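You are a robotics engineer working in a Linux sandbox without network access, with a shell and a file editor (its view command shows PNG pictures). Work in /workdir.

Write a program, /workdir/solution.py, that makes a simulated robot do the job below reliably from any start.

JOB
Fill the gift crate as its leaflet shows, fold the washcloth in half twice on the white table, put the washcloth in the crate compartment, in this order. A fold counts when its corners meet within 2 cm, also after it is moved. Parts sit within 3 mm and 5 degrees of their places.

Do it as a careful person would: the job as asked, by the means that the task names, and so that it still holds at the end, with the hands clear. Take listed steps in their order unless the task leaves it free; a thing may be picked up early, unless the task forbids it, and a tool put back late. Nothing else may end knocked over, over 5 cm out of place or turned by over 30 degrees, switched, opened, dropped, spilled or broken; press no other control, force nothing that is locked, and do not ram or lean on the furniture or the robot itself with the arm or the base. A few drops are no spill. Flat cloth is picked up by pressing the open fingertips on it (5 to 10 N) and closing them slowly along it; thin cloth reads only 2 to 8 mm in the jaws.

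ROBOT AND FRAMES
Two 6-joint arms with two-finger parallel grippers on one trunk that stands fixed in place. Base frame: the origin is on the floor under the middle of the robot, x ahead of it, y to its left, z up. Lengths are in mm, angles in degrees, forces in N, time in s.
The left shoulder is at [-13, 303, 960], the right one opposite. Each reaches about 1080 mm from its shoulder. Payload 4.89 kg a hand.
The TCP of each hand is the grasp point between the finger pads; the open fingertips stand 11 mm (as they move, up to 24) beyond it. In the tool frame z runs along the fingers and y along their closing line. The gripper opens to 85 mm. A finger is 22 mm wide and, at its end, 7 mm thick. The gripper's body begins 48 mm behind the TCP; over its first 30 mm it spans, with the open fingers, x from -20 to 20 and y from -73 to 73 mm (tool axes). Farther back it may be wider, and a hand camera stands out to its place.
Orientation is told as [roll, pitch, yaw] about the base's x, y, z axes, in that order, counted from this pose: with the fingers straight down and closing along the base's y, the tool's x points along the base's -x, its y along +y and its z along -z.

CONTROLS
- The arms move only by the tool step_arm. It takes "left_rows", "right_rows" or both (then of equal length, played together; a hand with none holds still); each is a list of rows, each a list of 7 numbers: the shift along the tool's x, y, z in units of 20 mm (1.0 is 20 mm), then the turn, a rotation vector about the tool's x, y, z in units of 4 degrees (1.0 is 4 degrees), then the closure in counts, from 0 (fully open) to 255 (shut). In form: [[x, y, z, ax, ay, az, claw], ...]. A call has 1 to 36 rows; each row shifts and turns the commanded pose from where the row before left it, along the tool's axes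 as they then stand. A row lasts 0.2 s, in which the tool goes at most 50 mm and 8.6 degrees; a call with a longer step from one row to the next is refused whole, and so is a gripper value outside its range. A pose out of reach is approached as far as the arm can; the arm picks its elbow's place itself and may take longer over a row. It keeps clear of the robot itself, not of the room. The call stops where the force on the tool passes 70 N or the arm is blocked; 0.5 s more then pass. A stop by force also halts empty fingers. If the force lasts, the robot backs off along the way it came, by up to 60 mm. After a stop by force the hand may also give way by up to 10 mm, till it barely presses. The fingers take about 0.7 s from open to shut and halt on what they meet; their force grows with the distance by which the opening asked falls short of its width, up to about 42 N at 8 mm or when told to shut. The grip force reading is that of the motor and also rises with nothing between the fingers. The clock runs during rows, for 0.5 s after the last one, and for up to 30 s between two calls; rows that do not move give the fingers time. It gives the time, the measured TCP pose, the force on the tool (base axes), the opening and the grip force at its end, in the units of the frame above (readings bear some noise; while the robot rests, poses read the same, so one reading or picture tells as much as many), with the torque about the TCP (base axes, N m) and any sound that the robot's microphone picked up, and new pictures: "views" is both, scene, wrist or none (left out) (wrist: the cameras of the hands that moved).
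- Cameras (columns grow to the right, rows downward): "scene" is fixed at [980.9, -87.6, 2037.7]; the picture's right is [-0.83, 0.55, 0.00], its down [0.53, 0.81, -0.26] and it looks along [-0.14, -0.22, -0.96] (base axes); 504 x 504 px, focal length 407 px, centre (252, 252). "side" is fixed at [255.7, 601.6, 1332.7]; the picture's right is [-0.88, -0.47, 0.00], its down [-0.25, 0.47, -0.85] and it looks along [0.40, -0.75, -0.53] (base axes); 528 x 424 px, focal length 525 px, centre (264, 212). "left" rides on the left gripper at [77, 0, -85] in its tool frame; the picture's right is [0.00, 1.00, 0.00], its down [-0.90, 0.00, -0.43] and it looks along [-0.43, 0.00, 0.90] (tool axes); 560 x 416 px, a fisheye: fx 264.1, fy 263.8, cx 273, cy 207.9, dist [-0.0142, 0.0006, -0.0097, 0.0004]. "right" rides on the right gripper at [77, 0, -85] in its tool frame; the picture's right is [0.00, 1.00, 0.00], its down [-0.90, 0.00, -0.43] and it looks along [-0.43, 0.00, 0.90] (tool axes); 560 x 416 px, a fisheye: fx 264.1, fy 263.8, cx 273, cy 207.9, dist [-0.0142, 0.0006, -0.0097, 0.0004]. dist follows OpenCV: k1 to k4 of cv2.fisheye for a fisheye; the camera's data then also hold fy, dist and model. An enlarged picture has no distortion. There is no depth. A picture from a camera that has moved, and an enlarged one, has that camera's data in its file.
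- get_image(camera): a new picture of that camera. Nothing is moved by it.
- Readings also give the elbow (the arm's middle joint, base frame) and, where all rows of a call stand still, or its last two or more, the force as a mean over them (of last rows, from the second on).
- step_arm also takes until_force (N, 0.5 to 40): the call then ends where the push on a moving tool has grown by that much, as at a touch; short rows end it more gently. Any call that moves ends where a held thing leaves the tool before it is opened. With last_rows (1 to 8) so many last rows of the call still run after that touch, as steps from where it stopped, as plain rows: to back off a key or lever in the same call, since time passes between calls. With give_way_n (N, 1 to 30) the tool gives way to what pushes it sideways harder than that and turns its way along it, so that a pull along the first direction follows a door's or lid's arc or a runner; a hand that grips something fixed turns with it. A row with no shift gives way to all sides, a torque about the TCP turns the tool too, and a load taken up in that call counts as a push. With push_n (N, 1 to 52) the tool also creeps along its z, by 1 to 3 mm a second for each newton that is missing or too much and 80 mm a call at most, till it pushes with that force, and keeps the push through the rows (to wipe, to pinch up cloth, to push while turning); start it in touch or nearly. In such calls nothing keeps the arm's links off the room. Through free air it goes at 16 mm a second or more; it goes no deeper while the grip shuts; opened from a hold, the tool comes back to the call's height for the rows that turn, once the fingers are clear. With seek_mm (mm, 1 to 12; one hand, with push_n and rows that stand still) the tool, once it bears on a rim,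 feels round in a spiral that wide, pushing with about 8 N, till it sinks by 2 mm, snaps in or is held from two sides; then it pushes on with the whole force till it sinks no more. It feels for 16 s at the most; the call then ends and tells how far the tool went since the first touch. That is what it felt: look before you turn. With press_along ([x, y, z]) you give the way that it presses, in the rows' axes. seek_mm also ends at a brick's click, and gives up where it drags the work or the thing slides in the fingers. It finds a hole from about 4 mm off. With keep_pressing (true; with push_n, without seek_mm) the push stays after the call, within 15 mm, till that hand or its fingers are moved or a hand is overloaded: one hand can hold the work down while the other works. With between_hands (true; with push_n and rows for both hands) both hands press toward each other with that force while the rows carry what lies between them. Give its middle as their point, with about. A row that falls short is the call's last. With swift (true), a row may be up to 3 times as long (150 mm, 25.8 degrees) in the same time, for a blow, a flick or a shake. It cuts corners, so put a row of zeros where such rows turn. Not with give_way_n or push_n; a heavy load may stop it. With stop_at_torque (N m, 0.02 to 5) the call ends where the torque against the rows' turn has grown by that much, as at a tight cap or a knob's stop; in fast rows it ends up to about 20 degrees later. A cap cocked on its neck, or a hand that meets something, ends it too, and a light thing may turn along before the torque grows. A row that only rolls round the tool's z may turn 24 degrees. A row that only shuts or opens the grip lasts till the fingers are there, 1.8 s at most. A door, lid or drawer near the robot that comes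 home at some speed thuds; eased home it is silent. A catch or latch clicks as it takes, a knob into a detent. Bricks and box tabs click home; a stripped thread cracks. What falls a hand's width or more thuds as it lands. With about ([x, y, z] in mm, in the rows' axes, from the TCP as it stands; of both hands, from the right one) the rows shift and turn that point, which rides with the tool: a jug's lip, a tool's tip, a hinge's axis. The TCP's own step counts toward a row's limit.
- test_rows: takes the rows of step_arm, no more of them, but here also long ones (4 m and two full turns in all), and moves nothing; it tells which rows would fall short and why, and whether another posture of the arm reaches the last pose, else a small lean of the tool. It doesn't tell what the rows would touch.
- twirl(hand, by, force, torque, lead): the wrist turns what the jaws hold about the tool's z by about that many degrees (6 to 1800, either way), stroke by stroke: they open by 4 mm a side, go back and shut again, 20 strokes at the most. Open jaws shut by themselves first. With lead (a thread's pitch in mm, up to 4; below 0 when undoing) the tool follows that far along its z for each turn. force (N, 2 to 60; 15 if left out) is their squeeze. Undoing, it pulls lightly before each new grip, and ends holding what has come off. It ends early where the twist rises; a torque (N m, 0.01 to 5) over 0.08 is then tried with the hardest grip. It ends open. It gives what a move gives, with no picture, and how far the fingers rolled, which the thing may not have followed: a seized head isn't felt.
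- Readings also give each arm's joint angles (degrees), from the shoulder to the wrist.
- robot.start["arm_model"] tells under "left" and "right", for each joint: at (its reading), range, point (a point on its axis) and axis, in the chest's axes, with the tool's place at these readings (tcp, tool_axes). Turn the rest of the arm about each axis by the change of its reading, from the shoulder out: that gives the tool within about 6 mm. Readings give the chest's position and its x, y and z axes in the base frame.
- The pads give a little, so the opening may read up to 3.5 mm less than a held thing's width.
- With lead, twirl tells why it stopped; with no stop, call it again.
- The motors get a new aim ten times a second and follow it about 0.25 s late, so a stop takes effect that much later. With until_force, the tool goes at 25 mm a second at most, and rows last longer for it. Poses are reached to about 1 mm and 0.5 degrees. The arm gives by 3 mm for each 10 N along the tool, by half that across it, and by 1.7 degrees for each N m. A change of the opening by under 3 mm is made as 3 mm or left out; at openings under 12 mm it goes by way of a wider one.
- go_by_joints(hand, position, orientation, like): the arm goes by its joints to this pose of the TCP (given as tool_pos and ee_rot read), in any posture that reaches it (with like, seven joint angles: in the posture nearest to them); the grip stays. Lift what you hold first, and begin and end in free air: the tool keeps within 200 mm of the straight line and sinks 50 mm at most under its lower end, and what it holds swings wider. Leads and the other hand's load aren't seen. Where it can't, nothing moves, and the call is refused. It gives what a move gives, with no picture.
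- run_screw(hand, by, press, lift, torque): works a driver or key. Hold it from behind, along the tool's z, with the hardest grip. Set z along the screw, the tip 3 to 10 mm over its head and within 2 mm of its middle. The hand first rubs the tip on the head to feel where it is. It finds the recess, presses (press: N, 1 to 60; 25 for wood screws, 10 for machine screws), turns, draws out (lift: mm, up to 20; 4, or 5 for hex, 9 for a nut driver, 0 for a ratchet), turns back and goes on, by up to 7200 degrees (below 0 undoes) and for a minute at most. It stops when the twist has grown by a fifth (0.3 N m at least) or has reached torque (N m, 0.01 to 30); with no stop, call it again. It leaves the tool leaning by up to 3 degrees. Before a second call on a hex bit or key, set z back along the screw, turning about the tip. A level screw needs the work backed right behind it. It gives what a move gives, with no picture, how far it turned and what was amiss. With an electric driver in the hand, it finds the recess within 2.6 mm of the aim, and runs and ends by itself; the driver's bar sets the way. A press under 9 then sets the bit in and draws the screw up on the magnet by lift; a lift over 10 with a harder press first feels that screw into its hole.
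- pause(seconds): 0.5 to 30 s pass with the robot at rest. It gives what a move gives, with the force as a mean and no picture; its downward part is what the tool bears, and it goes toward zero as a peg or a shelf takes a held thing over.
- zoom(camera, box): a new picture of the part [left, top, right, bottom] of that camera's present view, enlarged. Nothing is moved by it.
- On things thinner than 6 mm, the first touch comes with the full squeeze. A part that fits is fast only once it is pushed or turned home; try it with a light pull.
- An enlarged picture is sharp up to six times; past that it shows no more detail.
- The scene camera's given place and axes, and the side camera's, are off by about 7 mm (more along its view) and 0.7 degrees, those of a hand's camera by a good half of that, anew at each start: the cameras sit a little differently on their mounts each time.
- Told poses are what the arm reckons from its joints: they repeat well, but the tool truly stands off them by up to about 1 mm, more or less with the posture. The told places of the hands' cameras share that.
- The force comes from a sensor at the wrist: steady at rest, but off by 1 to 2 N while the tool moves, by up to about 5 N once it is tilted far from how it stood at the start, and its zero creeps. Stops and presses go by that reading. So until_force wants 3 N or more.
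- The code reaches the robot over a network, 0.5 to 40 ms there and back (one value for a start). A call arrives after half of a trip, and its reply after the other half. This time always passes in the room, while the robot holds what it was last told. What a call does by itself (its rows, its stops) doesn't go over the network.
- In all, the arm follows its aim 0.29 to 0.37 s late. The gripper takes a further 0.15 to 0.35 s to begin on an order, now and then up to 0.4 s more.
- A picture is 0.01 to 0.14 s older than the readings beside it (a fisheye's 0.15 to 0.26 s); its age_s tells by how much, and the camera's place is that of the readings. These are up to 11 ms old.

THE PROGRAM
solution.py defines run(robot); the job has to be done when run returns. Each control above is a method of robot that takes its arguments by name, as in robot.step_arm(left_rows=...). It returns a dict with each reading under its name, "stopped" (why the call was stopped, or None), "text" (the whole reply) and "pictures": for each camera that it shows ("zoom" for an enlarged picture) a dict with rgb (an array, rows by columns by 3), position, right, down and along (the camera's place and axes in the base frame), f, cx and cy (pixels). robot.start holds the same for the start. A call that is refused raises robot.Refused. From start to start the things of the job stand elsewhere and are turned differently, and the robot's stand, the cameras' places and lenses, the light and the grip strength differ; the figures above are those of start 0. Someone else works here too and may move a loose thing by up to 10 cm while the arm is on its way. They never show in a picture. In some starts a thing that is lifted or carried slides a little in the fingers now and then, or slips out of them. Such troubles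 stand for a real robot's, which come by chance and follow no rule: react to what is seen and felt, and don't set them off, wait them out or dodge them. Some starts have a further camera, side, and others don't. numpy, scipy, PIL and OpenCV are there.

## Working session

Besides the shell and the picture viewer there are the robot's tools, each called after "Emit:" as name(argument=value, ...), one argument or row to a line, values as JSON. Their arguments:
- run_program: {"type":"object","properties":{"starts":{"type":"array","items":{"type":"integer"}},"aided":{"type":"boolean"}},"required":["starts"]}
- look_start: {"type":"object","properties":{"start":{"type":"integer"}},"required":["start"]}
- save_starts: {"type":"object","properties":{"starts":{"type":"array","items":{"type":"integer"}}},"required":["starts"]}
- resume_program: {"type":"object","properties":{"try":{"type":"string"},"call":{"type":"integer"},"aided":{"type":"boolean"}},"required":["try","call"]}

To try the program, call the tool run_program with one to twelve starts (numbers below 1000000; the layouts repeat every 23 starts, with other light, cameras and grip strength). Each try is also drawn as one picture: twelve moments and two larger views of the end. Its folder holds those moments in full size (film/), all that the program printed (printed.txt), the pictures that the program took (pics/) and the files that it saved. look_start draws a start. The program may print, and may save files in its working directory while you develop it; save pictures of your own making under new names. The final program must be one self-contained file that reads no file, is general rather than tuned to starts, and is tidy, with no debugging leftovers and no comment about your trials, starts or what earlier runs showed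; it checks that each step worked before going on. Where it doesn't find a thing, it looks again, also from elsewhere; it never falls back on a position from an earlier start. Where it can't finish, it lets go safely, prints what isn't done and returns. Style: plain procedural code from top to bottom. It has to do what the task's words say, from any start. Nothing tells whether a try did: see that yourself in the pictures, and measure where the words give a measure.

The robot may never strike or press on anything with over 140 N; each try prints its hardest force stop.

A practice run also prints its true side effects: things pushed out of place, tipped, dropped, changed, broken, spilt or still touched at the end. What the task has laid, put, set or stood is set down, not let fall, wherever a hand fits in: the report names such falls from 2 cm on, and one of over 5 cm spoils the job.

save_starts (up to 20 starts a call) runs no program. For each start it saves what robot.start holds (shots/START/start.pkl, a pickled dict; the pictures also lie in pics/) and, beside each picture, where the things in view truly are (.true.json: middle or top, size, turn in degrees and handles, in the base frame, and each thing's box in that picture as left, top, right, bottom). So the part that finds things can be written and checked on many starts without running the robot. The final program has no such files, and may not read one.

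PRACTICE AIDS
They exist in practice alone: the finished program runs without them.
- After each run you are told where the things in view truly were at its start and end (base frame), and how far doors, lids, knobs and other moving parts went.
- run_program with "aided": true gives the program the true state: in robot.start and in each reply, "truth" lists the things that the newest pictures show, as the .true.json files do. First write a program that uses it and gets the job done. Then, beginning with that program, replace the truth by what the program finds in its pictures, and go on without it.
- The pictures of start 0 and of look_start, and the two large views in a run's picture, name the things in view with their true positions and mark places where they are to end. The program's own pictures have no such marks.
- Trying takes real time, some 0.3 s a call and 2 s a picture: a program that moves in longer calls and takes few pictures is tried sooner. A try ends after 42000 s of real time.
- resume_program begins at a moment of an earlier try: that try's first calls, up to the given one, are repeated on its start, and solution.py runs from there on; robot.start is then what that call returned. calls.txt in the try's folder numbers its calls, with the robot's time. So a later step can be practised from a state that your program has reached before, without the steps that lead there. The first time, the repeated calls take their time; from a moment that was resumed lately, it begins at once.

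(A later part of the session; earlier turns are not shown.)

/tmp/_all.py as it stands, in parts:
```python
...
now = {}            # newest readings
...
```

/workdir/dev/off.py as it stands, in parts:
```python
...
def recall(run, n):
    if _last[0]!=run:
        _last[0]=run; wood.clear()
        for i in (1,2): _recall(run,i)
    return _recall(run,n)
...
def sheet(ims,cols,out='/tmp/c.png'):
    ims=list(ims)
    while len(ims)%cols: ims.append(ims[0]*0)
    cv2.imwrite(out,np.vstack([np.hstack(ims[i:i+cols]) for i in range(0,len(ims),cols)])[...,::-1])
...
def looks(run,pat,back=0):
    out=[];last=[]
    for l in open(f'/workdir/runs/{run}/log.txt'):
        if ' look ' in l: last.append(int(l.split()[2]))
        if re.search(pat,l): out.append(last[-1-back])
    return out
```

```bash
cd /workdir/dev; cat p/f_plan.py p/g_parts.py
```

```text
# ---------------------------------------------------------------- planning

def clearance(points, apart_from=None):
    """The least distance from the points to the table, the crate, the leaflet behind it and the parts."""
    offset = points - world['crate'][:3, 3]
    gaps = [offset[:, 2].min(), (125 + 0.5 * offset[:, 2] - offset[:, 0]).min()]
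    for middle, half, rounding in solids(apart_from):
        beyond = np.abs(carried(np.linalg.inv(middle), points)) - half + rounding * (1 - UP)
        flat = np.linalg.norm(np.maximum(beyond[:, :2], 0), axis=1) + np.minimum(beyond[:, :2].max(1), 0) - rounding
        gaps.append(np.where((flat > 0) & (beyond[:, 2] > 0), np.hypot(flat, beyond[:, 2]), np.maximum(flat, beyond[:, 2])).min())
    return min(gaps)


def body_points(name):
    """Points round a part's foot, middle and top, in its own axes."""
    x, y, height = SIZE[name]
    rims = [ring(0, 0, z, x / 2, 8) if name in DRUMS else oblong(-x / 2, x / 2, -y / 2, y / 2, z, 5) for z in (0, height / 2, height)]
    return np.vstack(rims)[:, :3]


def upright(name):
    return world[name][2, 2] > 0.9999


def grip_width(name, spin):
    return SIZE[name][1 if spin % 180 == 0 else 0]


def grasp(name, spin, tilt, shallow):
    """The tool's frame in the part's axes: turned by spin about the part's upright, and tilted about the closing line."""
    lean = np.radians(abs(tilt))
    beyond = np.clip((GRIP_AT[name] - 9.5 - 11 * np.sin(lean)) / np.cos(lean), 2, 13) if abs(tilt) <= 60 else 13
    matrix = frame(tip_pose(UP * GRIP_AT[name], spin, 0, tilt, grip_width(name, spin)))
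    return matrix @ placed(UP * max(beyond - shallow, -1))


def room_for(name, tool, width):
    """How well the right hand fits at a place: its clearance, or below zero where it cannot go."""
    if tool[2, 2] > -0.48 or abs(tool[2, 1]) > 0.5:
        return -1.0
    pose = pose_of(tool)
    if not reachable('right', pose) or not reachable('right', pose + 60 * RISE):
        return -1.0
    return min(clearance(carried(tool, hand_points(min(width, 85))), name), 9) - 0.004 * abs(pose[3])


def best_grasp(name, goals, shallow):
    """The best way to take a part and set it at one of the goals: the tool's frame at both ends, and the grip's width."""
    def merit(tool, width, least):
        room = room_for(name, tool, width)
        if room <= least:
            return -np.inf
        lean = np.degrees(np.arcsin(np.hypot(*tool[:2, 2])))
        return room - 0.05 * lean - 0.002 * max(0, lean - 30) ** 2 - 9 * abs(tool[2, 1]) - 0.05 * width

    best, plan = -np.inf, None
    for spins in [range(0, 360, 15)] if name in DRUMS else [(0, 180), (90, 270)][:1 + (name == 'soap')]:
        width = grip_width(name, spins[0])
        for tilt in range(-150, 151, 15):
            takes = [world[name] @ grasp(name, spin, tilt, shallow) for spin in spins]
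            take = max(takes, key=lambda tool: merit(tool, width + 16, 2.5))
            if merit(take, width + 16, 2.5) > -np.inf:
                leave = max(goals @ grasp(name, spins[0], tilt, shallow), key=lambda tool: merit(tool, width + 7, 1))
                score = merit(take, width + 16, 2.5) + merit(leave, width + 7, 1)
                if score > best:
                    best, plan = score, (take, leave, width)
    return plan


def seat_of(name):
    if name == 'soap':
        return world['crate'] @ seated['dish'] @ placed(UP * 14)
    return world['crate'] @ placed(SEAT[name], (0, 0, 90))


def free_spot(name):
    """A place in front of the crate with the most room round it."""
    spots = [placed(world['crate'][:3, 3] + [-170, y, 0]) for y in range(-60, 260, 20)]
    return max(spots, key=lambda spot: clearance(carried(spot, ring(0, 0, 19, 45, 10)[:, :3]), name) + clearance(carried(spot, [60 * UP]), name))


def turned(pose, step):
    return np.array([pose @ placed((0, 0, 0), UP * yaw) for yaw in range(0, 360, step)])


def plan_for(name):
    """A grasp that takes the part to its seat; else one that stands it in the open; else one that lays it there.

    Gives the tool's frame at both ends, the grip's width, and whether it ends in the seat.
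    """
    plan = upright(name) and best_grasp(name, turned(seat_of(name), 15 if name in DRUMS else 180), 0)
    if plan:
        return *plan, True
    spot = free_spot(name)
    choices = [turned(spot, 15)]
    if name in DRUMS and not upright(name):
        lying = turned(placed(UP * SIZE[name][0] / 2, (0, -90, 0)), 180)
        choices.append(np.vstack([spot @ placed((0, 0, 0), UP * yaw) @ lying for yaw in (0, -25, 25, -50, 50)]))
    for goals in choices:
        for shallow in (0, 5, 10, 15):
            plan = best_grasp(name, goals, shallow)
            if plan:
                return *plan, False
    return None


def clear_of(tool, distance):
    """The pose that far up from the tool's frame, along the faces of its fingers."""
    return pose_of(placed(distance * unit(UP - tool[2, 1] * tool[:3, 1])) @ tool)


def way_between(name, held, start, end):
    """Legs that take a held part from over the start to over the end: low, but clear of everything."""
    points = np.vstack([carried(held, body_points(name)), hand_points(SIZE[name][1])])
    way = np.array([in_bounds('right', start + share * (end - start)) for share in np.linspace(0, 1, 25)])
    for pose in way:
        pose[2] -= carried(frame(pose), points)[:, 2].min() - TABLE - 15
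        while clearance(carried(frame(pose), points), name) < 12 and pose[2] < TABLE + 220:
            pose[2] += 3
    way[-1, 2] = max(way[-1, 2], end[2] + 30)
    way[:, 2] = maximum_filter1d(way[:, 2], 5)
    return [{'right': pose} for pose in way]

# ---------------------------------------------------------------- looking round

def go_over(robot, hand, pose, level=880, **options):
    """Takes an empty hand to a pose by way of a level that clears everything on the table, and slowly below that."""
    way = [here(hand), np.array(pose, float)]
    above = [{hand: end + RISE * max(0, level - end[2])} for end in way]
    if not move(robot, *above[int(way[0][2] > level - 3):], step=45, **options):
        return False
    return way[1][2] > level - 1 or move(robot, {hand: way[1]}, step=16)


def viewpoint(hand, target, yaw, distance, least_tilt=0):
    """A pose within reach from which the hand's camera has the target in the free part of its picture."""
    for tilt in range(least_tilt, 50, 5):
        pose = np.array([0, 0, 0, yaw, 0, tilt], float)
        pose[:3] = target - carried(frame(pose), np.array([77, 0, -85]) + distance * np.array([-0.26, 0, 0.966]))
        if arm_layout(hand, pose)[0] < STRETCH - 10:
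            break
    return pose


def look_at(robot, hand, target, yaw, distance, least_tilt=0):
    go_over(robot, hand, viewpoint(hand, target, yaw, distance, least_tilt), level=865, width=85)
    return look(robot, hand)


def find_crate(robot):
    """Finds the crate roughly from afar, then with the right hand's camera from over it. Gives that view."""
    for outlook in (None, (880, -350), (880, -200), (800, -450)):
        if spot_crate(look(robot, 'scene') if outlook is None else look_at(robot, 'right', np.array([*outlook, TABLE]), 0, 430, 5)):
            view = look_at(robot, 'right', world['crate'][:3, 3] + [-50, 0, 0], 0, 380, 5)
            if 'right' not in mount:
                find_fingers(view)
            if spot_crate(view):
                return view
    raise RuntimeError('the crate is not to be seen')


def track_crate(view):
    """Updates the crate's pose from a close picture."""
    pose, quality = fit(view, 'crate', world['crate'], 12, np.arange(-4, 5, 2))
    LOG('track crate', pose[:2, 3], round(heading(pose[:, 0]), 2), 'q %.2f' % quality, TRC(pose))
    if quality > 0.45:
        note_crate(pose)
    return quality > 0.45


def find_part(robot, name, expected):
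    """Looks at a part from three sides and notes how it lies. If it is not near the expected pose, looks all round."""
    world.pop(name, None)
    for outlook in (None, (-120, -60, 0), (-120, 230, 0), (-60, -200, -50), (0, 0, 0), (-40, -60, 60), (-100, 120, -60)):
        if outlook is not None:
            view = look_at(robot, 'right', world['crate'][:3, 3] + [*outlook[:2], 0], outlook[2], 300, 10)
            expected = patch_of(view, name)
        if expected is None:
            continue
        middle = middle_of(name, expected)
        views = [look_at(robot, 'right', middle, yaw + chance.uniform(-8, 8), 230, tilt) for yaw, tilt in ((-42, 20), (0, 0), (42, 20))]
        if np.all(np.abs(carried(np.linalg.inv(world['crate']), middle)[:2]) < (110, 190)) and not track_crate(views[1]):
            find_crate(robot)
        pose, quality = locate(views, name, expected)
        LOG('located', name, middle_of(name, pose), 'lean %.0f' % np.degrees(np.arccos(pose[2, 2])), 'q %.2f' % quality, TR(name, pose))
        if quality > 0.6:
            world[name] = pose
            return
    raise RuntimeError('the %s is not to be seen' % name)


def survey(robot):
    """Finds the crate and the table's edge, calibrates the hands' cameras, and notes where the parts stand."""
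    go_over(robot, 'left', np.array([480, 220, 1080, 0, 0, 0]))
    for _ in range(3):
        views = [find_crate(robot)]
        views += [look_at(robot, 'right', world['crate'][:3, 3] + [-35, -60, 20], yaw, 260) for yaw in (80, -80)]
        quality = calibrate(views[0], views)
        LOG('calibrated', quality, mount['right'][:3, 3], world['crate'][:2, 3], heading(world['crate'][:, 0]))
        if quality > 0.65 and any(spot_table(look_at(robot, 'right', world['crate'][:3, 3] + [-150, y, 0], 0, 330)) for y in (250, 330)):
            break
    else:
        raise RuntimeError('the crate and the table cannot be measured')
    for name in SIZE:
        if not any(spot(view, name) for view in views):
            find_part(robot, name, None)


# ---------------------------------------------------------------- filling the crate

def drag_clear(robot, name):
    """Draws a part that the fingers do not fit round into the open, with the shut fingertips on its top. Gives its new pose."""
    start, middle = world[name], middle_of(name, world[name])
    top = middle + UP * (min(SIZE[name] / (2 * np.abs(start[2, :3]) + 1e-6)) - 6 * (name == 'dish'))
    outline = middle + (carried(start, body_points(name)) - middle) * 0.9 + 5 * UP

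    def room(way):
        front, right = (outline + way).min(0)[:2] - [table['front'] + 15, world['crate'][1, 3] - WALL + 15]
        return min(front, right, clearance(np.vstack([outline + gone * unit(way) for gone in np.arange(10, np.linalg.norm(way) + 1, 5)]), name))

    def serves(way):
        world[name] = placed(way) @ start
        return plan_for(name) is not None

    ways = [length * toward(angle) for length in (25, 50, 80, 120) for angle in range(0, 360, 30)]
    ways.sort(key=lambda way: 0.05 * (way[0] / 2 + np.linalg.norm(way)) - min(room(way), 5))
    way = next((way for way in ways if room(way) > 0 and serves(way)), ways[0])
    poses = [tip_pose(top + 3 * UP, yaw, 0, tilt) for tilt in (0, 15, 30) for yaw in range(-90, 91, 15)]
    pose = max(poses, key=lambda pose: room_for(name, frame(pose), 0) - 0.05 * pose[5])
    LOG('DRAG', name, way, pose)
    if go_over(robot, 'right', pose + 60 * RISE, width=0):
        move(robot, {'right': pose - 10 * RISE}, step=4, until_force=3)
        move(robot, {'right': here('right') + [*way, 0, 0, 0]}, step=5, push_n=6, press_along=downward('right'))
    move(robot, {'right': here('right') + 60 * RISE}, step=20)
    return placed(way) @ start


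def holds(width):
    return -5 < now['right_grip_width'] - width < 3


def take(robot, name, tool, width):
    """Looks at the part from just over it and grips it. Gives its pose in the tool's axes, or None if it is not held."""
    expected = world[name]
    hover = 40 + carried(expected, body_points(name))[:, 2].max() - carried(expected, UP * GRIP_AT[name])[2]
    if not go_over(robot, 'right', clear_of(tool, hover), width=min(width + 16, 85)):
        return None
    turns = (0,) if name in DRUMS and upright(name) else np.arange(-9, 10, 3)
    pose, quality = fit(look(robot, 'right'), name, expected, 14 if upright(name) else 4, turns, placed(middle_of(name, expected)))
    LOG('close', name, pose[:3, 3], round(heading(pose[:, 0]), 1), 'q %.2f' % quality, TR(name, pose))
    tool = pose @ np.linalg.inv(expected) @ tool
    if quality < 0.45 or room_for(name, tool, width + 16) < 1:
        return None
    move(robot, {'right': clear_of(tool, hover)})
    if move(robot, {'right': pose_of(tool)}, step=5, until_force=6):
        move(robot, {'right': pose_of(tool)})
    if np.linalg.norm(here('right')[:3] - tool[:3, 3]) > 4:
        return None
    grip(robot, ['right'], width - 9)
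    return np.linalg.inv(tool) @ pose if holds(width) else None


def lower(robot, pose):
    """Lowers the right hand till what it holds bears on something. Gives how far over the pose that is."""
    if move(robot, {'right': pose + 18 * RISE}, step=5, until_force=5):
        move(robot, {'right': pose + 15 * RISE})
        move(robot, {'right': pose - 4 * RISE}, step=1.5, until_force=3)
    LOG('lowered, above %.1f' % (here('right')[2] - pose[2]))
    return here('right')[2] - pose[2]


def feel_in(robot, pose, idle):
    """Slides a part that bears on the rim in a widening spiral under a light push, till it sinks."""
    rim = here('right')[2]
    for turns in np.arange(0, 4, 0.5):
        level = here('right')[2]
        spiral = [pose[:3] + (0.8 + each) * toward(360 * each) for each in turns + np.arange(0.1, 0.55, 0.1)]
        move(robot, *[{'right': np.array([x, y, level, *pose[3:]])} for x, y, _ in spiral], step=0.7,
             push_n=max(1, 5 + idle), press_along=downward('right'))
        if here('right')[2] < rim - 4 or now['stopped']:
            break
    LOG('FELT', turns, 'above %.1f' % (here('right')[2] - pose[2]))


def carry(robot, name, held, goal, width, to_seat):
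    """Carries the held part till the tool is at the goal, and lets it bear there. After a stop, lowers it where it is."""
    goal = np.linalg.inv(world['crate']) @ goal
    arrived = move(robot, *way_between(name, held, here('right'), pose_of(world['crate'] @ goal)), step=22)
    if not holds(width):
        return
    if not arrived:
        move(robot, {'right': here('right') - 90 * RISE}, step=3, until_force=4)
        return
    if to_seat:
        track_crate(look(robot, 'right'))
    pose, idle = pose_of(world['crate'] @ goal), now['right_force'][2]
    if lower(robot, pose) > 2.5 and to_seat and holds(width):
        feel_in(robot, pose, idle)


def shift_part(robot, name):
    """Moves a part once: to its seat, or to where it can be taken better. Gives the pose at which it should be now."""
    plan = plan_for(name)
    LOG('PLAN', name, plan and (pose_of(plan[0]), pose_of(plan[1]), *plan[2:]))
    if plan is None:
        return drag_clear(robot, name)
    tool, goal, width, to_seat = plan
    expected, held = world[name], take(robot, name, tool, width)
    if held is not None:
        carry(robot, name, held, goal, width, to_seat)
        expected = measured('right') @ held
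    grip(robot, ['right'], min(max(width + 7, jaws['right']), 85))
    move(robot, {'right': clear_of(measured('right'), 45)}, step=15)
    return expected


def in_seat(name):
    """Tells whether the part, as last seen, sits down in its seat, and notes it if so."""
    off = np.linalg.inv(seat_of(name)) @ world[name]
    turn = 0 if name in DRUMS else wrapped(heading(off[:, 0]), 180)
    seated.pop(name, None)
    if upright(name) and np.hypot(*off[:2, 3]) < 4 and off[2, 3] < 4 and abs(turn) < 4:
        seated[name] = np.linalg.inv(world['crate']) @ seat_of(name) @ placed([*np.clip(off[:2, 3], -1, 1), 0], UP * turn)
        world[name] = world['crate'] @ seated[name]
        LOG('SEATED', name, off[:3, 3], round(turn, 1))
    return name in seated


def put_part(robot, name):
    """Shifts a part till it is seen in its seat. Gives how many shifts that took."""
    for shifts in range(10):
        if in_seat(name):
            return shifts
        find_part(robot, name, shift_part(robot, name))
    raise RuntimeError('the %s does not go into its place' % name)


def fill_crate(robot):
    """Puts the parts in. Where one gave trouble, those put in before it are looked at again; the dish is under the soap."""
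    for count, name in enumerate(SIZE):
        if put_part(robot, name) > 1:
            for other in list(SIZE)[1:count]:
                find_part(robot, other, world[other])
                put_part(robot, other)
```

```bash
cd /workdir/dev; cat x5.py p/dbg.py p/dbg2.py sh.sh; ls /workdir/runs | tail -14; ls /workdir/runs/018_start70 | head
```

```text
K = START()
rng = np.random.default_rng(K)
DROPS = {name: rng.uniform(0.45, 1.0) for name in rng.choice(list(SIZE), 2, replace=False, p=[.15, .1, .3, .15, .3])}
_wb = way_between
def way_between(name, held, start, end):
    legs = _wb(name, held, start, end)
    if name in DROPS:
        n = int(DROPS.pop(name) * 25); LOG('FORCED DROP', name, n, legs[n]['right'])
        move(ROBOT[0], *legs[:n], step=22)
        w = now['right_grip_width']; j = jaws['right']
        move(ROBOT[0], legs[n], step=22, width=w + 7); grip(ROBOT[0], ['right'], w + 7)
        now['right_grip_width'] = j; LOG('fell', TRUE(now, _TN[name]))
        return [{'right': here('right')}]
    return legs
_holds = holds
def holds(width): return _holds(width) and jaws['right'] < width - 5
ROBOT = []
def run(robot):
    ROBOT.append(robot); LOG('DROPS', DROPS)
    now.update(robot.start); aim.update({h: pose_of(measured(h)) for h in HANDS}); jaws.update(left=85, right=85)
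    try:
        survey(robot)
        fill_crate(robot)
    except RuntimeError as e:
        print('FAILED', e); LOG('FAILED', e)
import os, re, time, pickle
_LOG = open('log.txt', 'w')
np.set_printoptions(suppress=True, precision=1, linewidth=250)
def LOG(*a): print('%.1f' % now.get('clock', 0), *a, file=_LOG, flush=True)
_F = {}
def FORCE(k):
    if _F.pop(k, 0): LOG('FORCED', k); return True
    return False
def START(): return int(re.findall(r'start(\d+)', os.getcwd())[0])
def TRUE(r, name): return next((t for t in r.get('truth', []) if name in t['name']), None)
_TN = {'dish': 'dish', 'soap': 'honey', 'jar': 'jar', 'tablet': 'tablet', 'vial': 'vial', 'crate': 'gift crate'}
def TR(name, pose):
    t = TRUE(now, _TN[name])
    if t is None: return ''
    c = pose[:3, 3] + pose[:3, 2] * SIZE[name][2] / 2
    return 'ERR %s %s tilt %s' % ((c - t['centre']).round(1), '' if name in DRUMS else round(wrapped(heading(pose[:, 0]) - t['yaw'], 180), 1), t.get('tilt'))

def NOISE(): return ' '.join('!!' + l[:110] for l in now.get('text', '').split('\n') if re.search('sound|reach|heard|thud|left the', l))
def INHAND(name):
    t = TRUE(now, _TN[name])
    return '' if t is None else 'TRUE in tool %s tilt %s' % (carried(np.linalg.inv(measured('right')), t['centre']), t.get('tilt'))

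def OWN():
    t = TRUE(now, 'washcloth')
    return None if t is None else np.array(t['own_corners'])
def CERR(p):
    o = OWN()
    if o is None: return ''
    i = np.linalg.norm((o - p)[:, :2], axis=1).argmin(); return 'c%d %s' % (i, (p - o[i]).round(1))
_ORD = [0, 1, 2, 3]
def ORDER(o, tag):
    if tag == 'top of arc':
        low = sorted(np.argsort(o[:, 2])[:2], key=lambda i: o[i, 1]); high = sorted(np.argsort(o[:, 2])[2:], key=lambda i: o[i, 1])
        _ORD[:] = [low[0], high[0], high[1], low[1]]
    return _ORD
def CLOG(tag):
    o = OWN()
    if o is None: return LOG('CLOTH', tag, 'unseen')
    o = o[ORDER(o, tag)]
    D = o[:, None] - o[None]; t = TRUE(now, 'washcloth')
    LOG('CLOTH', tag, (o[0] - [table['front'], world['crate'][1, 3], 740]).astype(int).tolist(), (o[1:] - o[0]).astype(int).tolist(), 'max2d %.0f 3d %.0f' % (np.linalg.norm(D[..., :2], axis=2).max(), np.linalg.norm(D, axis=2).max()), 'open', t['lies_open'], 'top', t['top_z'] - 740)
def TRC(pose):
    t = TRUE(now, 'gift crate')
    return '' if t is None else 'true %s %s' % (t.get('centre', t.get('top')), t.get('yaw'))
_look = look
_n = [0]
def look(robot, name, *a, **k):
    v = _look(robot, name, *a, **k)
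    _n[0] += 1
    os.makedirs('v', exist_ok=True)
    raw = {q: v[q] for q in v if q not in ('tones', 'hue', 'strength', 'red', 'tensor', 'rgb')}
    raw['png'] = cv2.imencode('.png', v['rgb'])[1]
    pickle.dump((raw, {q: now[q] for q in now if q != 'pictures'}, dict(world), dict(mount), dict(white)), open('v/%03d.pkl' % _n[0], 'wb'))
    LOG('look', _n[0], name)
    return v
#!/bin/bash
# sh.sh run from-pattern n [exclude]
sed 's/np.float64//g' /workdir/runs/$1/log.txt | awk "/$2/{f=1} f" | grep -vE "${4:-move \[|look|track crate|grip }" | head -${3:-20} | cut -c1-${5:-175}
017_start56
017_start57
018_start69
018_start70
018_start71
018_start72
018_start73
018_start74
018_start75
018_start76
018_start77
018_start78
018_start79
018_start80
calls.txt
film
film.png
log.txt
pics
printed.txt
solution.py
v
```

```bash
cd /workdir/runs/018_start72; grep -n "" log.txt | grep -A14 -m1 "DRAG" | cut -c1-260; echo; tail -40 log.txt | cut -c1-260
```

```text
47:47.8 DRAG dish [-21.7  12.5   0. ] [ 747.3 -136.8  796.     0.     0.     0. ]
48:63.0 move [('r', [747.3, -136.8, 880.0, 0.0, 0.0, 0.0], [-0.2, 0.5, 0.2, 0.1, -0.1, -0.2], [0.2, -0.4, 0.4], [0.07, 0.02, -0.02], 0.0)]   
49:64.0 move [('r', [747.3, -136.8, 856.0, 0.0, 0.0, 0.0], [0.6, -0.3, 0.1, 0.2, 0.0, -0.2], [0.0, -0.2, 0.0], [0.01, -0.02, 0.01], 0.0)]   
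50:68.3 move [('r', [747.3, -136.8, 786.0, 0.0, 0.0, 0.0], [0.5, 0.3, -0.2, -0.3, 0.3, 0.1], [-0.4, 0.2, 0.3], [-0.03, -0.06, 0.0], 0.0)]   
51:69.9 move [('r', [726.1, -124.0, 785.8, -0.3, 0.3, 0.1], [1.4, -0.1, -8.4, 0.0, -0.0, 0.2], [2.1, -1.8, 6.5], [0.05, 0.02, 0.01], 0.0)]   
52:71.1 move [('r', [727.5, -124.1, 837.4, -0.3, 0.3, 0.3], [-2.0, -0.1, -4.0, -0.0, 0.0, -0.2], [0.4, 0.0, -0.6], [-0.04, 0.05, 0.02], 0.0)]   
53:73.1 move [('r', [701.1, -105.8, 897.9, -36.8, 0.0, 20.0], [0.6, 0.5, 0.3, 0.0, -0.2, 0.2], [0.5, 0.1, 0.3], [-0.01, 0.09, -0.02], 85.2)]   
54:73.1 look 10 right
55:76.1 move [('r', [742.9, -123.9, 900.3, 1.0, 0.0, 0.0], [-0.3, -0.3, -0.5, 0.1, 0.3, -0.0], [-0.1, 0.3, 0.0], [-0.06, -0.01, 0.02], 85.2)]   
56:76.1 look 11 right
57:79.3 move [('r', [705.4, -147.4, 897.9, 48.7, 0.0, 20.0], [0.5, 0.2, 0.4, -0.0, -0.1, 0.0], [0.8, -0.4, -0.5], [0.05, 0.05, 0.01], 85.2)]   
58:79.3 look 12 right
59:79.3 located dish [ 739.6 -133.6  750. ] lean 0 q 0.86 ERR [ 0.6 -0.6  0. ] -0.0 tilt 0
60:79.3 PLAN dish None
61:79.3 DRAG dish [-25.   0.   0.] [ 739.6 -133.6  781.     0.     0.     0. ]

275.8 move [('r', [692.3, -114.1, 884.8, -39.0, 0.0, 20.0], [0.1, -0.2, 0.5, -0.1, 0.2, 0.0], [0.6, 0.1, 0.8], [0.03, 0.12, -0.03], 85.2)]   
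275.8 look 33 right
278.6 move [('r', [733.4, -134.5, 887.2, -3.4, 0.0, 0.0], [0.2, -0.0, 0.4, 0.4, -0.0, -0.4], [-0.2, -0.3, -0.1], [0.04, -0.02, -0.02], 85.2)]   
278.6 look 34 right
281.9 move [('r', [694.7, -155.5, 884.8, 45.7, 0.0, 20.0], [-0.7, 0.2, -1.2, 0.0, -0.3, 0.2], [0.7, -0.1, -0.6], [0.02, 0.07, 0.01], 85.2)]   
281.9 look 35 right
281.9 located dish [ 716.3 -133.5  750. ] lean nan q 0.85 ERR [ 0.3 -0.5  0. ] 0.1 tilt 0
281.9 PLAN dish (array([ 716.3, -133.5,  768.7,   83.1,    0. ,   -0. ]), array([ 835.8, -341.4,  780.7,  -89.9,    0. ,   -0. ]), 56, True)
298.1 move [('r', [716.3, -133.5, 880.0, 83.1, 0.0, 0.0], [0.4, 0.5, 0.1, -0.3, 0.4, 0.1], [-0.2, -0.3, -0.4], [0.04, -0.03, -0.01], 72.5)]   
299.7 move [('r', [716.3, -133.5, 813.7, 83.1, 0.0, 0.0], [0.2, -0.4, -0.3, 0.1, -0.2, 0.2], [0.3, -0.2, 0.2], [0.02, 0.04, -0.01], 72.5)]   
299.7 look 36 right
299.7 close dish [ 716.1 -133.   740. ] 83.3 q 1.00 ERR [0.1 0.  0. ] 0.3 tilt 0
301.6 move [('r', [716.1, -133.0, 813.7, 83.3, 0.0, 0.0], [-0.3, -0.2, -0.1, -0.1, 0.1, -0.3], [-0.1, -0.4, 0.0], [0.05, -0.01, -0.02], 72.5)]   
304.0 move [('r', [716.1, -133.0, 768.7, 83.3, 0.0, 0.0], [0.1, -0.2, 11.2, -0.1, 0.2, -0.2], [0.7, -0.2, 1.6], [0.03, 0.06, -0.01], 72.5)] stopped in row 9 (right hand): the force on the tool changed by as muc  
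305.2 grip 72 [(72.5, 0.0, [0.7, -0.4, 1.0])] 
306.6 move [('r', [716.3, -133.2, 825.0, 83.2, 0.1, -0.2], [-0.6, 0.1, -0.6, 0.0, -0.2, 0.4], [-0.4, 0.0, -0.7], [-0.01, -0.06, -0.03], 72.5)]   
311.2 move [('r', [695.7, -110.6, 884.8, -48.2, 0.0, 20.0], [0.1, 0.4, 0.1, 0.1, 0.0, 0.1], [0.6, -0.4, 0.5], [0.04, 0.11, 0.02], 85.2)]   
311.2 look 37 right
314.6 move [('r', [733.4, -131.6, 887.2, 6.3, 0.0, 0.0], [0.3, 0.5, -0.6, 0.1, 0.0, -0.0], [0.0, -0.1, -0.4], [0.01, 0.02, 0.0], 85.2)]   
314.6 look 38 right
317.7 move [('r', [695.2, -155.9, 884.8, 46.8, 0.0, 20.0], [-0.3, -0.3, 0.4, -0.1, -0.3, 0.1], [0.3, -0.8, -0.3], [0.12, 0.04, 0.01], 85.2)]   
317.7 look 39 right
317.7 located dish [ 716.2 -133.3  750. ] lean 0 q 0.87 ERR [ 0.2 -0.3  0. ] 0.2 tilt 0
317.7 PLAN dish (array([ 716.2, -133.3,  768.7,   83.2,    0. ,   -0. ]), array([ 835.8, -341.4,  780.7,  -89.9,    0. ,   -0. ]), 56, True)
333.4 move [('r', [716.2, -133.3, 880.0, 83.2, 0.0, 0.0], [0.3, -0.5, 0.2, 0.3, 0.3, -0.2], [0.0, -0.4, -0.5], [0.05, -0.01, 0.01], 72.5)]   
335.0 move [('r', [716.2, -133.3, 813.7, 83.2, 0.0, 0.0], [-0.5, 0.5, -0.3, -0.4, 0.0, 0.2], [-0.4, -0.3, 0.1], [0.04, -0.07, 0.01], 72.5)]   
335.0 look 40 right
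335.0 close dish [ 716.  -132.8  740. ] 83.2 q 0.99 ERR [0.  0.2 0. ] 0.2 tilt 0
336.9 move [('r', [716.0, -132.8, 813.7, 83.2, 0.0, 0.0], [-0.3, 0.0, -0.2, 0.1, 0.0, 0.2], [-0.4, -0.2, -0.2], [0.02, -0.07, 0.0], 72.5)]   
339.2 move [('r', [716.0, -132.8, 768.7, 83.2, 0.0, 0.0], [0.2, -0.2, 11.1, 0.2, 0.2, -0.0], [1.0, -0.4, 0.8], [0.01, 0.07, -0.01], 72.5)] stopped in row 9 (right hand): the force on the tool changed by as muc  
340.4 grip 72 [(72.5, 0.1, [0.8, -0.6, 0.8])] 
341.8 move [('r', [716.2, -132.9, 824.9, 83.4, 0.1, 0.0], [-0.3, 0.0, -0.1, -0.1, -0.1, -0.0], [0.1, -0.5, -0.3], [0.07, 0.02, -0.01], 72.5)]   
346.2 move [('r', [691.7, -114.8, 884.8, -37.0, 0.0, 20.0], [0.7, 0.1, 0.0, -0.0, -0.2, 0.1], [0.5, -0.3, 0.9], [0.06, 0.11, 0.03], 85.2)]   
346.2 look 41 right
349.3 move [('r', [733.4, -133.2, 887.2, 0.4, 0.0, 0.0], [-0.1, 0.2, 0.6, 0.2, 0.1, -0.3], [0.0, -0.5, -0.7], [0.07, -0.01, -0.01], 85.2)]   
349.3 look 42 right
352.3 move [('r', [694.2, -154.8, 884.8, 44.3, 0.0, 20.0], [-0.0, -0.3, -0.5, 0.1, -0.5, 0.3], [0.8, -0.5, -0.7], [0.04, 0.08, 0.03], 85.2)]   
352.3 look 43 right
352.3 located dish [ 716.3 -133.4  750. ] lean 0 q 0.86 ERR [ 0.3 -0.4  0. ] 0.2 tilt 0
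352.3 FAILED the dish does not go into its place
```

```bash
cd /workdir/runs/018_start72; grep -vE "move \[|look|grip " log.txt | cut -c1-200 | head -50; cat /workdir/dev/off.py; ls pics | tail -5
```

```text
0.0 DROPS {np.str_('vial'): 0.577296540563344, np.str_('dish'): 0.5128295495274244}
1.4 crate scene [ 887.8 -276.4] 0.47434000590188036 [np.float64(0.6828087167070218), np.float64(0.4939467312348668)]
3.9 crate right [ 872.5 -266.3] -0.48657678565514384 [np.float64(0.7046004842615012), np.float64(0.43825665859564167)]
14.6 calibrated 0.9270491803278689 [-4.7 -2.2 -3.8] [ 874.5 -267.5] 0.26691351478147723
18.7 front -255.0 step 0.41
18.7 spot dish right [695.   -9.6 740. ] 128.9 q 0.86
18.7 spot soap right [ 705.8 -204.2  740. ] -178.2 q 0.71
18.7 spot jar right [ 699.6 -285.8  740. ] -136.9 q 0.83
18.7 spot tablet right [ 784.1 -519.9  740. ] 107.8 q 0.86
18.7 spot vial right [ 724.2 -438.9  740. ] 121.7 q 0.82
18.7 PLAN dish (array([695. ,  -9.6, 768.7, -51.1,   0. ,  -0. ]), array([ 834.8, -341.7,  780.7,  -89.7,    0. ,   -0. ]), 56, True)
23.9 close dish [696.9  -9.5 740. ] 129.6 q 1.00 ERR [ 0.9 -0.5  0. ] 0.6 tilt 0
30.6 FORCED DROP dish 12 [ 765.8 -175.4  816.7  -70.1    0.1    0. ]
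36.7 fell {'name': 'bamboo soap dish', 'centre': [748.0, -136.0, 763.0], 'size': [90.0, 56.0, 20.0], 'yaw': -90.0, 'tilt': 34, 'foot_top_z': [739.0, 787.0]}
47.8 track crate [ 875.7 -267.3] 0.07 q 0.94 true [875.0, -267.0, 757.0] -90.0
47.8 located dish [ 747.3 -136.8  763.2] lean 33 q 0.89 ERR [-0.7 -0.8  0.2] -0.0 tilt 34
47.8 PLAN dish None
47.8 DRAG dish [-21.7  12.5   0. ] [ 747.3 -136.8  796.     0.     0.     0. ]
79.3 located dish [ 739.6 -133.6  750. ] lean 0 q 0.86 ERR [ 0.6 -0.6  0. ] -0.0 tilt 0
79.3 PLAN dish None
79.3 DRAG dish [-25.   0.   0.] [ 739.6 -133.6  781.     0.     0.     0. ]
111.4 located dish [ 716.4 -133.5  750. ] lean 0 q 0.86 ERR [ 0.4 -0.5  0. ] 0.1 tilt 0
111.4 PLAN dish (array([ 716.4, -133.5,  768.7,   83.1,    0. ,   -0. ]), array([ 835.8, -341.4,  780.7,  -89.9,    0. ,   -0. ]), 56, True)
128.0 close dish [ 716.  -133.1  740. ] 83.4 q 0.99 ERR [-0.  -0.1  0. ] 0.4 tilt 0
144.8 located dish [ 716.3 -133.3  750. ] lean 0 q 0.84 ERR [ 0.3 -0.3  0. ] 0.1 tilt 0
144.8 PLAN dish (array([ 716.3, -133.3,  768.7,   83.1,    0. ,   -0. ]), array([ 835.8, -341.4,  780.7,  -89.9,    0. ,   -0. ]), 56, True)
162.2 close dish [ 716. -133.  740.] 83.2 q 0.99 ERR [-0. -0.  0.] 0.2 tilt 0
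179.8 located dish [ 716.3 -133.5  750. ] lean 0 q 0.87 ERR [ 0.3 -0.5  0. ] 0.0 tilt 0
179.8 PLAN dish (array([ 716.3, -133.5,  768.7,   83. ,    0. ,   -0. ]), array([ 835.8, -341.4,  780.7,  -89.9,    0. ,   -0. ]), 56, True)
196.0 close dish [ 716. -133.  740.] 83.3 q 1.00 ERR [-0. -0.  0.] 0.3 tilt 0
213.5 located dish [ 716.2 -133.4  750. ] lean 0 q 0.85 ERR [ 0.2 -0.4  0. ] 0.0 tilt 0
213.5 PLAN dish (array([ 716.2, -133.4,  768.7,   83. ,    0. ,   -0. ]), array([ 835.8, -341.4,  780.7,  -89.9,    0. ,   -0. ]), 56, True)
230.3 close dish [ 715.7 -133.1  740. ] 83.3 q 0.96 ERR [-0.3 -0.1  0. ] 0.3 tilt 0
247.6 located dish [ 716.2 -133.4  750. ] lean 0 q 0.86 ERR [ 0.2 -0.4  0. ] 0.2 tilt 0
247.6 PLAN dish (array([ 716.2, -133.4,  768.7,   83.2,    0. ,   -0. ]), array([ 835.8, -341.4,  780.7,  -89.9,    0. ,   -0. ]), 56, True)
264.4 close dish [ 716. -133.  740.] 83.2 q 0.99 ERR [-0.  0.  0.] 0.2 tilt 0
281.9 located dish [ 716.3 -133.5  750. ] lean nan q 0.85 ERR [ 0.3 -0.5  0. ] 0.1 tilt 0
281.9 PLAN dish (array([ 716.3, -133.5,  768.7,   83.1,    0. ,   -0. ]), array([ 835.8, -341.4,  780.7,  -89.9,    0. ,   -0. ]), 56, True)
299.7 close dish [ 716.1 -133.   740. ] 83.3 q 1.00 ERR [0.1 0.  0. ] 0.3 tilt 0
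317.7 located dish [ 716.2 -133.3  750. ] lean 0 q 0.87 ERR [ 0.2 -0.3  0. ] 0.2 tilt 0
317.7 PLAN dish (array([ 716.2, -133.3,  768.7,   83.2,    0. ,   -0. ]), array([ 835.8, -341.4,  780.7,  -89.9,    0. ,   -0. ]), 56, True)
335.0 close dish [ 716.  -132.8  740. ] 83.2 q 0.99 ERR [0.  0.2 0. ] 0.2 tilt 0
352.3 located dish [ 716.3 -133.4  750. ] lean 0 q 0.86 ERR [ 0.3 -0.4  0. ] 0.2 tilt 0
352.3 FAILED the dish does not go into its place
import sys, pickle, json, glob, os
sys.path.insert(0,'/workdir/dev')
from vis import grid
_src=''.join(open('/workdir/dev/p/'+f).read() for f in sorted(os.listdir('/workdir/dev/p')) if f[1]=='_')
open('/tmp/_all.py','w').write(_src)
exec(compile(_src,'/tmp/_all.py','exec'))
np.set_printoptions(suppress=True, precision=2, linewidth=220)
def LOG(*a): pass
def truths(k):
    T={}
    for f in glob.glob(f'/workdir/shots/{k%23}/pics/*.true.json'):
        for t in json.load(open(f))['things']: T[t['name']]=t
    return T
def views9(k):
    V=pickle.load(open(f'/workdir/runs/009_start{k}/views.pkl','rb')); out={}
    for n,v in V.items():
        h='left' if n.startswith('cloth') else 'right'
        base=V[n.replace('z','')]
        now[h+'_tool_pos']=base[2][:3,3]; now[h+'_ee_rot']=Rotation.from_matrix(base[2][:3,:3]@DOWN).as_euler('xyz',degrees=True); now[h+'_grip_width']=85.3
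        out[n]=view_of(v[0],h); out[n]['truth']=base[1]
    return out
def draw(view, pts, col=(255,0,0), s=2, im=None):
    im=cv2.resize(view['rgb'],None,fx=s,fy=s,interpolation=cv2.INTER_CUBIC) if im is None else im
    for u in project(view,pts): cv2.circle(im,(int((u[0]+.5)*s),int((u[1]+.5)*s)),1,col,-1)
    return im
def TR(*a): return ''
NOISE=INHAND=TRC=CERR=CLOG=TR
_last=[None]
def recall(run, n):
    if _last[0]!=run:
        _last[0]=run; wood.clear()
        for i in (1,2): _recall(run,i)
    return _recall(run,n)
def _recall(run, n):
    raw, nw, w, m, wh = pickle.load(open(f'/workdir/runs/{run}/v/{n:03d}.pkl','rb'))
    for d,s in ((now,nw),(world,w),(mount,m),(white,wh)): d.clear(); d.update(s)
    table['front']=w['crate'][0,3]-245 if 'crate' in w else 0
    raw=dict(raw); raw['rgb']=cv2.imdecode(raw.pop('png'),1)
    v=view_of(raw,raw['name']); return v
TN={'dish':'bamboo soap dish','soap':'honey soap','jar':'bath salts jar','tablet':'pink bath tablet','vial':'bath oil vial'}
def true_pose(t,n): return placed(np.array(t['centre'])-[0,0,SIZE[n][2]//2],(0,0,t['yaw']))
def allviews(pat):
    for f in sorted(glob.glob(f'/workdir/runs/{pat}/v/*.pkl')):
        run,i=f.split('/')[3],int(f[-7:-4]); yield run,i,recall(run,i)
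def cloth_true():
    return next((t for t in now.get('truth',[]) if t['name']=='washcloth'),None)
def top_view(v,c,half=170,z=744,s=1.0):
    g=np.arange(-half,half,1/s); X,Y=np.meshgrid(c[0]-g,c[1]-g,indexing='ij')
    im=sample(v['rgb'],project(v,np.stack([X,Y,X*0+z],-1))).copy()
    return im,(lambda p:(int((c[1]-p[1]+half)*s),int((c[0]-p[0]+half)*s)))
def sheet(ims,cols,out='/tmp/c.png'):
    ims=list(ims)
    while len(ims)%cols: ims.append(ims[0]*0)
    cv2.imwrite(out,np.vstack([np.hstack(ims[i:i+cols]) for i in range(0,len(ims),cols)])[...,::-1])
def mark(im,uv,v,t=None):
    for k in corners_of(v):
        for e,col in (('left',(0,0,255)),('right',(255,255,0))): cv2.line(im,uv(k['point']),uv(k['point']+30*k[e]),col,1)
        cv2.putText(im,'%.1f'%-k['merit'],uv(k['point']-14*(k['left']+k['right'])),0,0.45,(0,0,0))
    for i,p in enumerate(t['own_corners'] if t else []): cv2.circle(im,uv(p),3,(255,0,0),1)
import re
def looks(run,pat,back=0):
    out=[];last=[]
    for l in open(f'/workdir/runs/{run}/log.txt'):
        if ' look ' in l: last.append(int(l.split()[2]))
        if re.search(pat,l): out.append(last[-1-back])
    return out
208_right.png
211_right.json
211_right.png
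215_right.json
215_right.png
```

```bash
cd /workdir/runs/018_start70; grep -vE "move \[|look|grip " log.txt | cut -c1-200 | head -70; grep -A5 "close dish" log.txt | tail -7 | cut -c1-250
```

```text
0.0 DROPS {np.str_('jar'): 0.6272041294352882, np.str_('vial'): 0.9808731760170346}
2.3 crate scene [ 870.2 -482.6] -0.28679296842704205 [np.float64(0.8329297820823245), np.float64(0.5278450363196125)]
5.1 crate right [ 875.4 -465.7] 0.10278528399323072 [np.float64(0.7608142493638677), np.float64(0.361323155216285)]
16.1 calibrated 0.9058098591549296 [ 0.4  4.2 -4.6] [ 874.2 -465.9] 0.16619358515387755
20.4 front -255.0 step 0.38
20.4 spot dish right [ 984.4 -433.3  740. ] 81.2 q 0.23
20.4 spot dish right [ 816.6 -280.9  740. ] -173.3 q 0.50
20.4 spot soap right [ 702.5 -384.4  740. ] 98.3 q 0.77
20.4 spot jar right [ 864.2 -731.4  740. ] 107.0 q 0.72
20.4 spot tablet right [ 744.  -726.9  740. ] 100.3 q 0.89
20.4 spot vial right [ 687.4 -492.   740. ] 170.7 q 0.80
20.4 PLAN dish (array([ 816.6, -280.9,  768.7,    6.7,    0. ,   -0. ]), array([ 834.4, -540. ,  780.7,  -89.8,    0. ,   -0. ]), 56, True)
25.3 close dish [ 804.5 -267.3  740. ] -173.6 q 0.01 ERR [ 68.5 -52.3   0. ] -87.6 tilt 0
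38.1 track crate [ 874.9 -465.4] 0.1 q 0.88 true [875.0, -467.0, 757.0] -90.0
38.1 located dish [ 734.8 -214.   750. ] lean 0 q 0.84 ERR [-1.2  1.   0. ] -0.2 tilt 0
38.1 PLAN dish (array([ 734.8, -214. ,  768.7,  -86.2,    0. ,   -0. ]), array([ 835. , -539.4,  780.7,  -89.9,    0. ,   -0. ]), 56, True)
56.5 close dish [ 735.5 -214.2  740. ] 93.8 q 1.00 ERR [-0.5  0.8  0. ] -0.2 tilt 0
81.3 track crate [ 874.2 -465.9] 0.21 q 0.84 true [875.0, -467.0, 757.0] -90.0
81.3 located dish [ 808.4 -385.1  768.1] lean 33 q 0.75 ERR [-0.6  0.9 -0.9] 0.3 tilt 31
81.3 PLAN dish None
81.3 DRAG dish [ 0. 25.  0.] [ 808.4 -385.1  801.     0.     0.     0. ]
114.4 track crate [ 874.3 -465.8] 0.18 q 0.86 true [875.0, -467.0, 757.0] -90.0
114.4 located dish [ 809.2 -376.7  755.9] lean 0 q 0.81 ERR [-0.8  1.3 -0.1] 0.2 tilt 0
114.4 PLAN dish None
114.4 DRAG dish [ 21.7 -12.5   0. ] [ 809.2 -376.7  786.9    0.     0.     0. ]
147.9 track crate [ 874.6 -465.7] 0.21 q 0.96 true [875.0, -467.0, 757.0] -90.0
147.9 located dish [ 827.1 -387.   755.4] lean 0 q 0.92 ERR [-0.9  1.  -0.6] -0.2 tilt 0
147.9 PLAN dish (array([ 827.4, -381.8,  779.9,   86.8,    0. ,  -15. ]), array([ 709.8, -265.7,  774.5,   -0. ,    0. ,  -15. ]), 56, False)
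164.3 close dish [ 826.5 -386.7  745.4] 86.7 q 0.91 ERR [-1.5  1.3 -0.6] -0.3 tilt 0
183.6 track crate [ 874.4 -466. ] 0.19 q 0.94 true [875.0, -467.0, 757.0] -90.0
183.6 located dish [ 827.2 -387.1  755.3] lean 0 q 0.92 ERR [-0.8  0.9 -0.7] -0.3 tilt 0
183.6 PLAN dish (array([ 827.5, -381.9,  779.8,   86.7,    0. ,  -15. ]), array([ 709.6, -266. ,  774.5,   -0. ,    0. ,  -15. ]), 56, False)
199.9 close dish [ 826.6 -386.5  745.3] 86.7 q 0.90 ERR [-1.4  1.5 -0.7] -0.3 tilt 0
218.8 track crate [ 874.2 -465.8] 0.21 q 0.96 true [875.0, -467.0, 757.0] -90.0
218.8 located dish [ 826.8 -387.1  755.7] lean 0 q 0.93 ERR [-1.2  0.9 -0.3] -0.3 tilt 0
218.8 PLAN dish (array([ 827.1, -381.9,  780.2,   86.7,    0. ,  -15. ]), array([ 709.5, -265.8,  774.5,   -0. ,    0. ,  -15. ]), 56, False)
235.3 close dish [ 826.7 -386.5  745.7] 86.8 q 0.89 ERR [-1.3  1.5 -0.3] -0.2 tilt 0
258.5 track crate [ 874.6 -465.9] 0.12 q 0.87 true [875.0, -467.0, 757.0] -90.0
258.5 located dish [ 827.5 -386.1  755.4] lean 0 q 0.92 ERR [-0.5  0.9 -0.6] 0.2 tilt 0
258.5 PLAN dish (array([ 827.7, -380.9,  779.9,   87.2,    0. ,  -15. ]), array([ 709.8, -265.9,  774.5,   -0. ,    0. ,  -15. ]), 56, False)
274.5 close dish [ 826.9 -385.8  745.4] 87.3 q 0.87 ERR [-1.1  1.2 -0.6] 0.3 tilt 0
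293.6 track crate [ 874.6 -465.9] 0.21 q 0.95 true [875.0, -467.0, 757.0] -90.0
293.6 located dish [ 827.5 -386.1  755.5] lean 0 q 0.92 ERR [-0.5  0.9 -0.5] 0.3 tilt 0
293.6 PLAN dish (array([ 827.7, -381.8,  776.3,   87.3,    0. ,  -15. ]), array([ 834.9, -544.3,  782.9,  -89.8,    0. ,  -15. ]), 56, True)
311.0 close dish [ 826.8 -385.8  745.5] 87.3 q 0.82 ERR [-1.2  1.2 -0.5] 0.3 tilt 0
330.3 track crate [ 874.3 -466. ] 0.18 q 0.96 true [875.0, -467.0, 757.0] -90.0
330.3 located dish [ 827.4 -386.1  755.4] lean 0 q 0.92 ERR [-0.6  0.9 -0.6] 0.2 tilt 0
330.3 PLAN dish (array([ 827.4, -386.1,  774.1,   87.2,    0. ,   -0. ]), array([ 834.5, -540.1,  780.7,  -89.8,    0. ,   -0. ]), 56, True)
347.0 close dish [ 826.9 -385.6  745.4] 87.4 q 0.87 ERR [-1.1  1.4 -0.6] 0.4 tilt 0
365.7 track crate [ 874.6 -465.7] 0.19 q 0.92 true [875.0, -467.0, 757.0] -90.0
365.7 located dish [ 827.5 -386.   755.6] lean 0 q 0.90 ERR [-0.5  1.  -0.4] 0.4 tilt 0
365.7 FAILED the dish does not go into its place
--
347.0 close dish [ 826.9 -385.6  745.4] 87.4 q 0.87 ERR [-1.1  1.4 -0.6] 0.4 tilt 0
349.1 move [('r', [826.9, -385.6, 819.1, 87.4, 0.0, 0.0], [0.7, -0.1, 0.2, 0.2, 0.0, 0.2], [-0.1, -0.1, 0.9], [0.03, -0.04, -0.01], 72.1)]   
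351.8 move [('r', [826.9, -385.6, 774.1, 87.4, 0.0, 0.0], [-0.4, -0.1, 9.0, 0.2, 0.2, -0.5], [-0.8, -0.1, 1.7], [0.06, -0.01, 0.0], 72.4)] stopped in row 10 (right hand): the force on the tool changed by as mu  
353.2 grip 72 [(72.4, 0.1, [-0.5, -0.3, 1.0])] 
354.5 move [('r', [826.6, -385.7, 828.3, 87.5, 0.0, -0.5], [-0.3, -0.1, -0.4, 0.0, -0.1, -0.0], [-0.4, -0.5, 0.2], [0.09, -0.06, -0.02], 72.1)]   
359.2 move [('r', [802.9, -367.6, 890.2, -37.0, 0.0, 20.0], [0.1, -0.6, -0.3, -0.2, 0.1, 0.1], [0.2, -1.4, 1.2], [0.26, 0.05, 0.01], 85.0)]   
```

```bash
cd /workdir/dev; cat > /tmp/a.py <<'E'
exec(open('/workdir/dev/off.py').read())
ims=[]
for run,ns in (('018_start72',(40,42)),('018_start70',looks('018_start70','close dish')[-1:]+looks('018_start70','located dish',1)[-1:])):
    for n in ns:
        v=recall(run,n); ims.append(v['rgb'])
        if n==ns[0]: print([(t['name'],t.get('centre')) for t in now['truth']])
sheet(ims,2)
E
python3 /tmp/a.py; grep -n "until_force" /workdir/runs/018_start72/calls.txt | tail -3 | cut -c1-300
```

```text
[('bamboo soap dish', [716.0, -133.0, 750.0]), ('honey soap', [650.0, -116.0, 752.0]), ('bath salts jar', [701.0, -285.0, 768.0]), ('pink bath tablet', [784.0, -518.0, 752.0]), ('bath oil vial', [723.0, -437.0, 772.0]), ('washcloth', [840.0, 161.0, 756.0]), ('white table', None), ('crate compartment', None), ('gift crate', [876.0, -267.0, 757.0]), ('gift set leaflet', [1150.0, -96.0, 873.0])]
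[('bamboo soap dish', [828.0, -387.0, 756.0]), ('honey soap', [703.0, -386.0, 752.0]), ('bath salts jar', [862.0, -731.0, 768.0]), ('pink bath tablet', [744.0, -728.0, 752.0]), ('bath oil vial', [688.0, -492.0, 772.0]), ('washcloth', [779.0, 17.0, 756.0]), ('white table', None), ('crate compartment', None), ('gift crate', [875.0, -467.0, 757.0]), ('gift set leaflet', [1152.0, -361.0, 873.0]), ('batch card', [790.0, 390.0, 890.0])]
```

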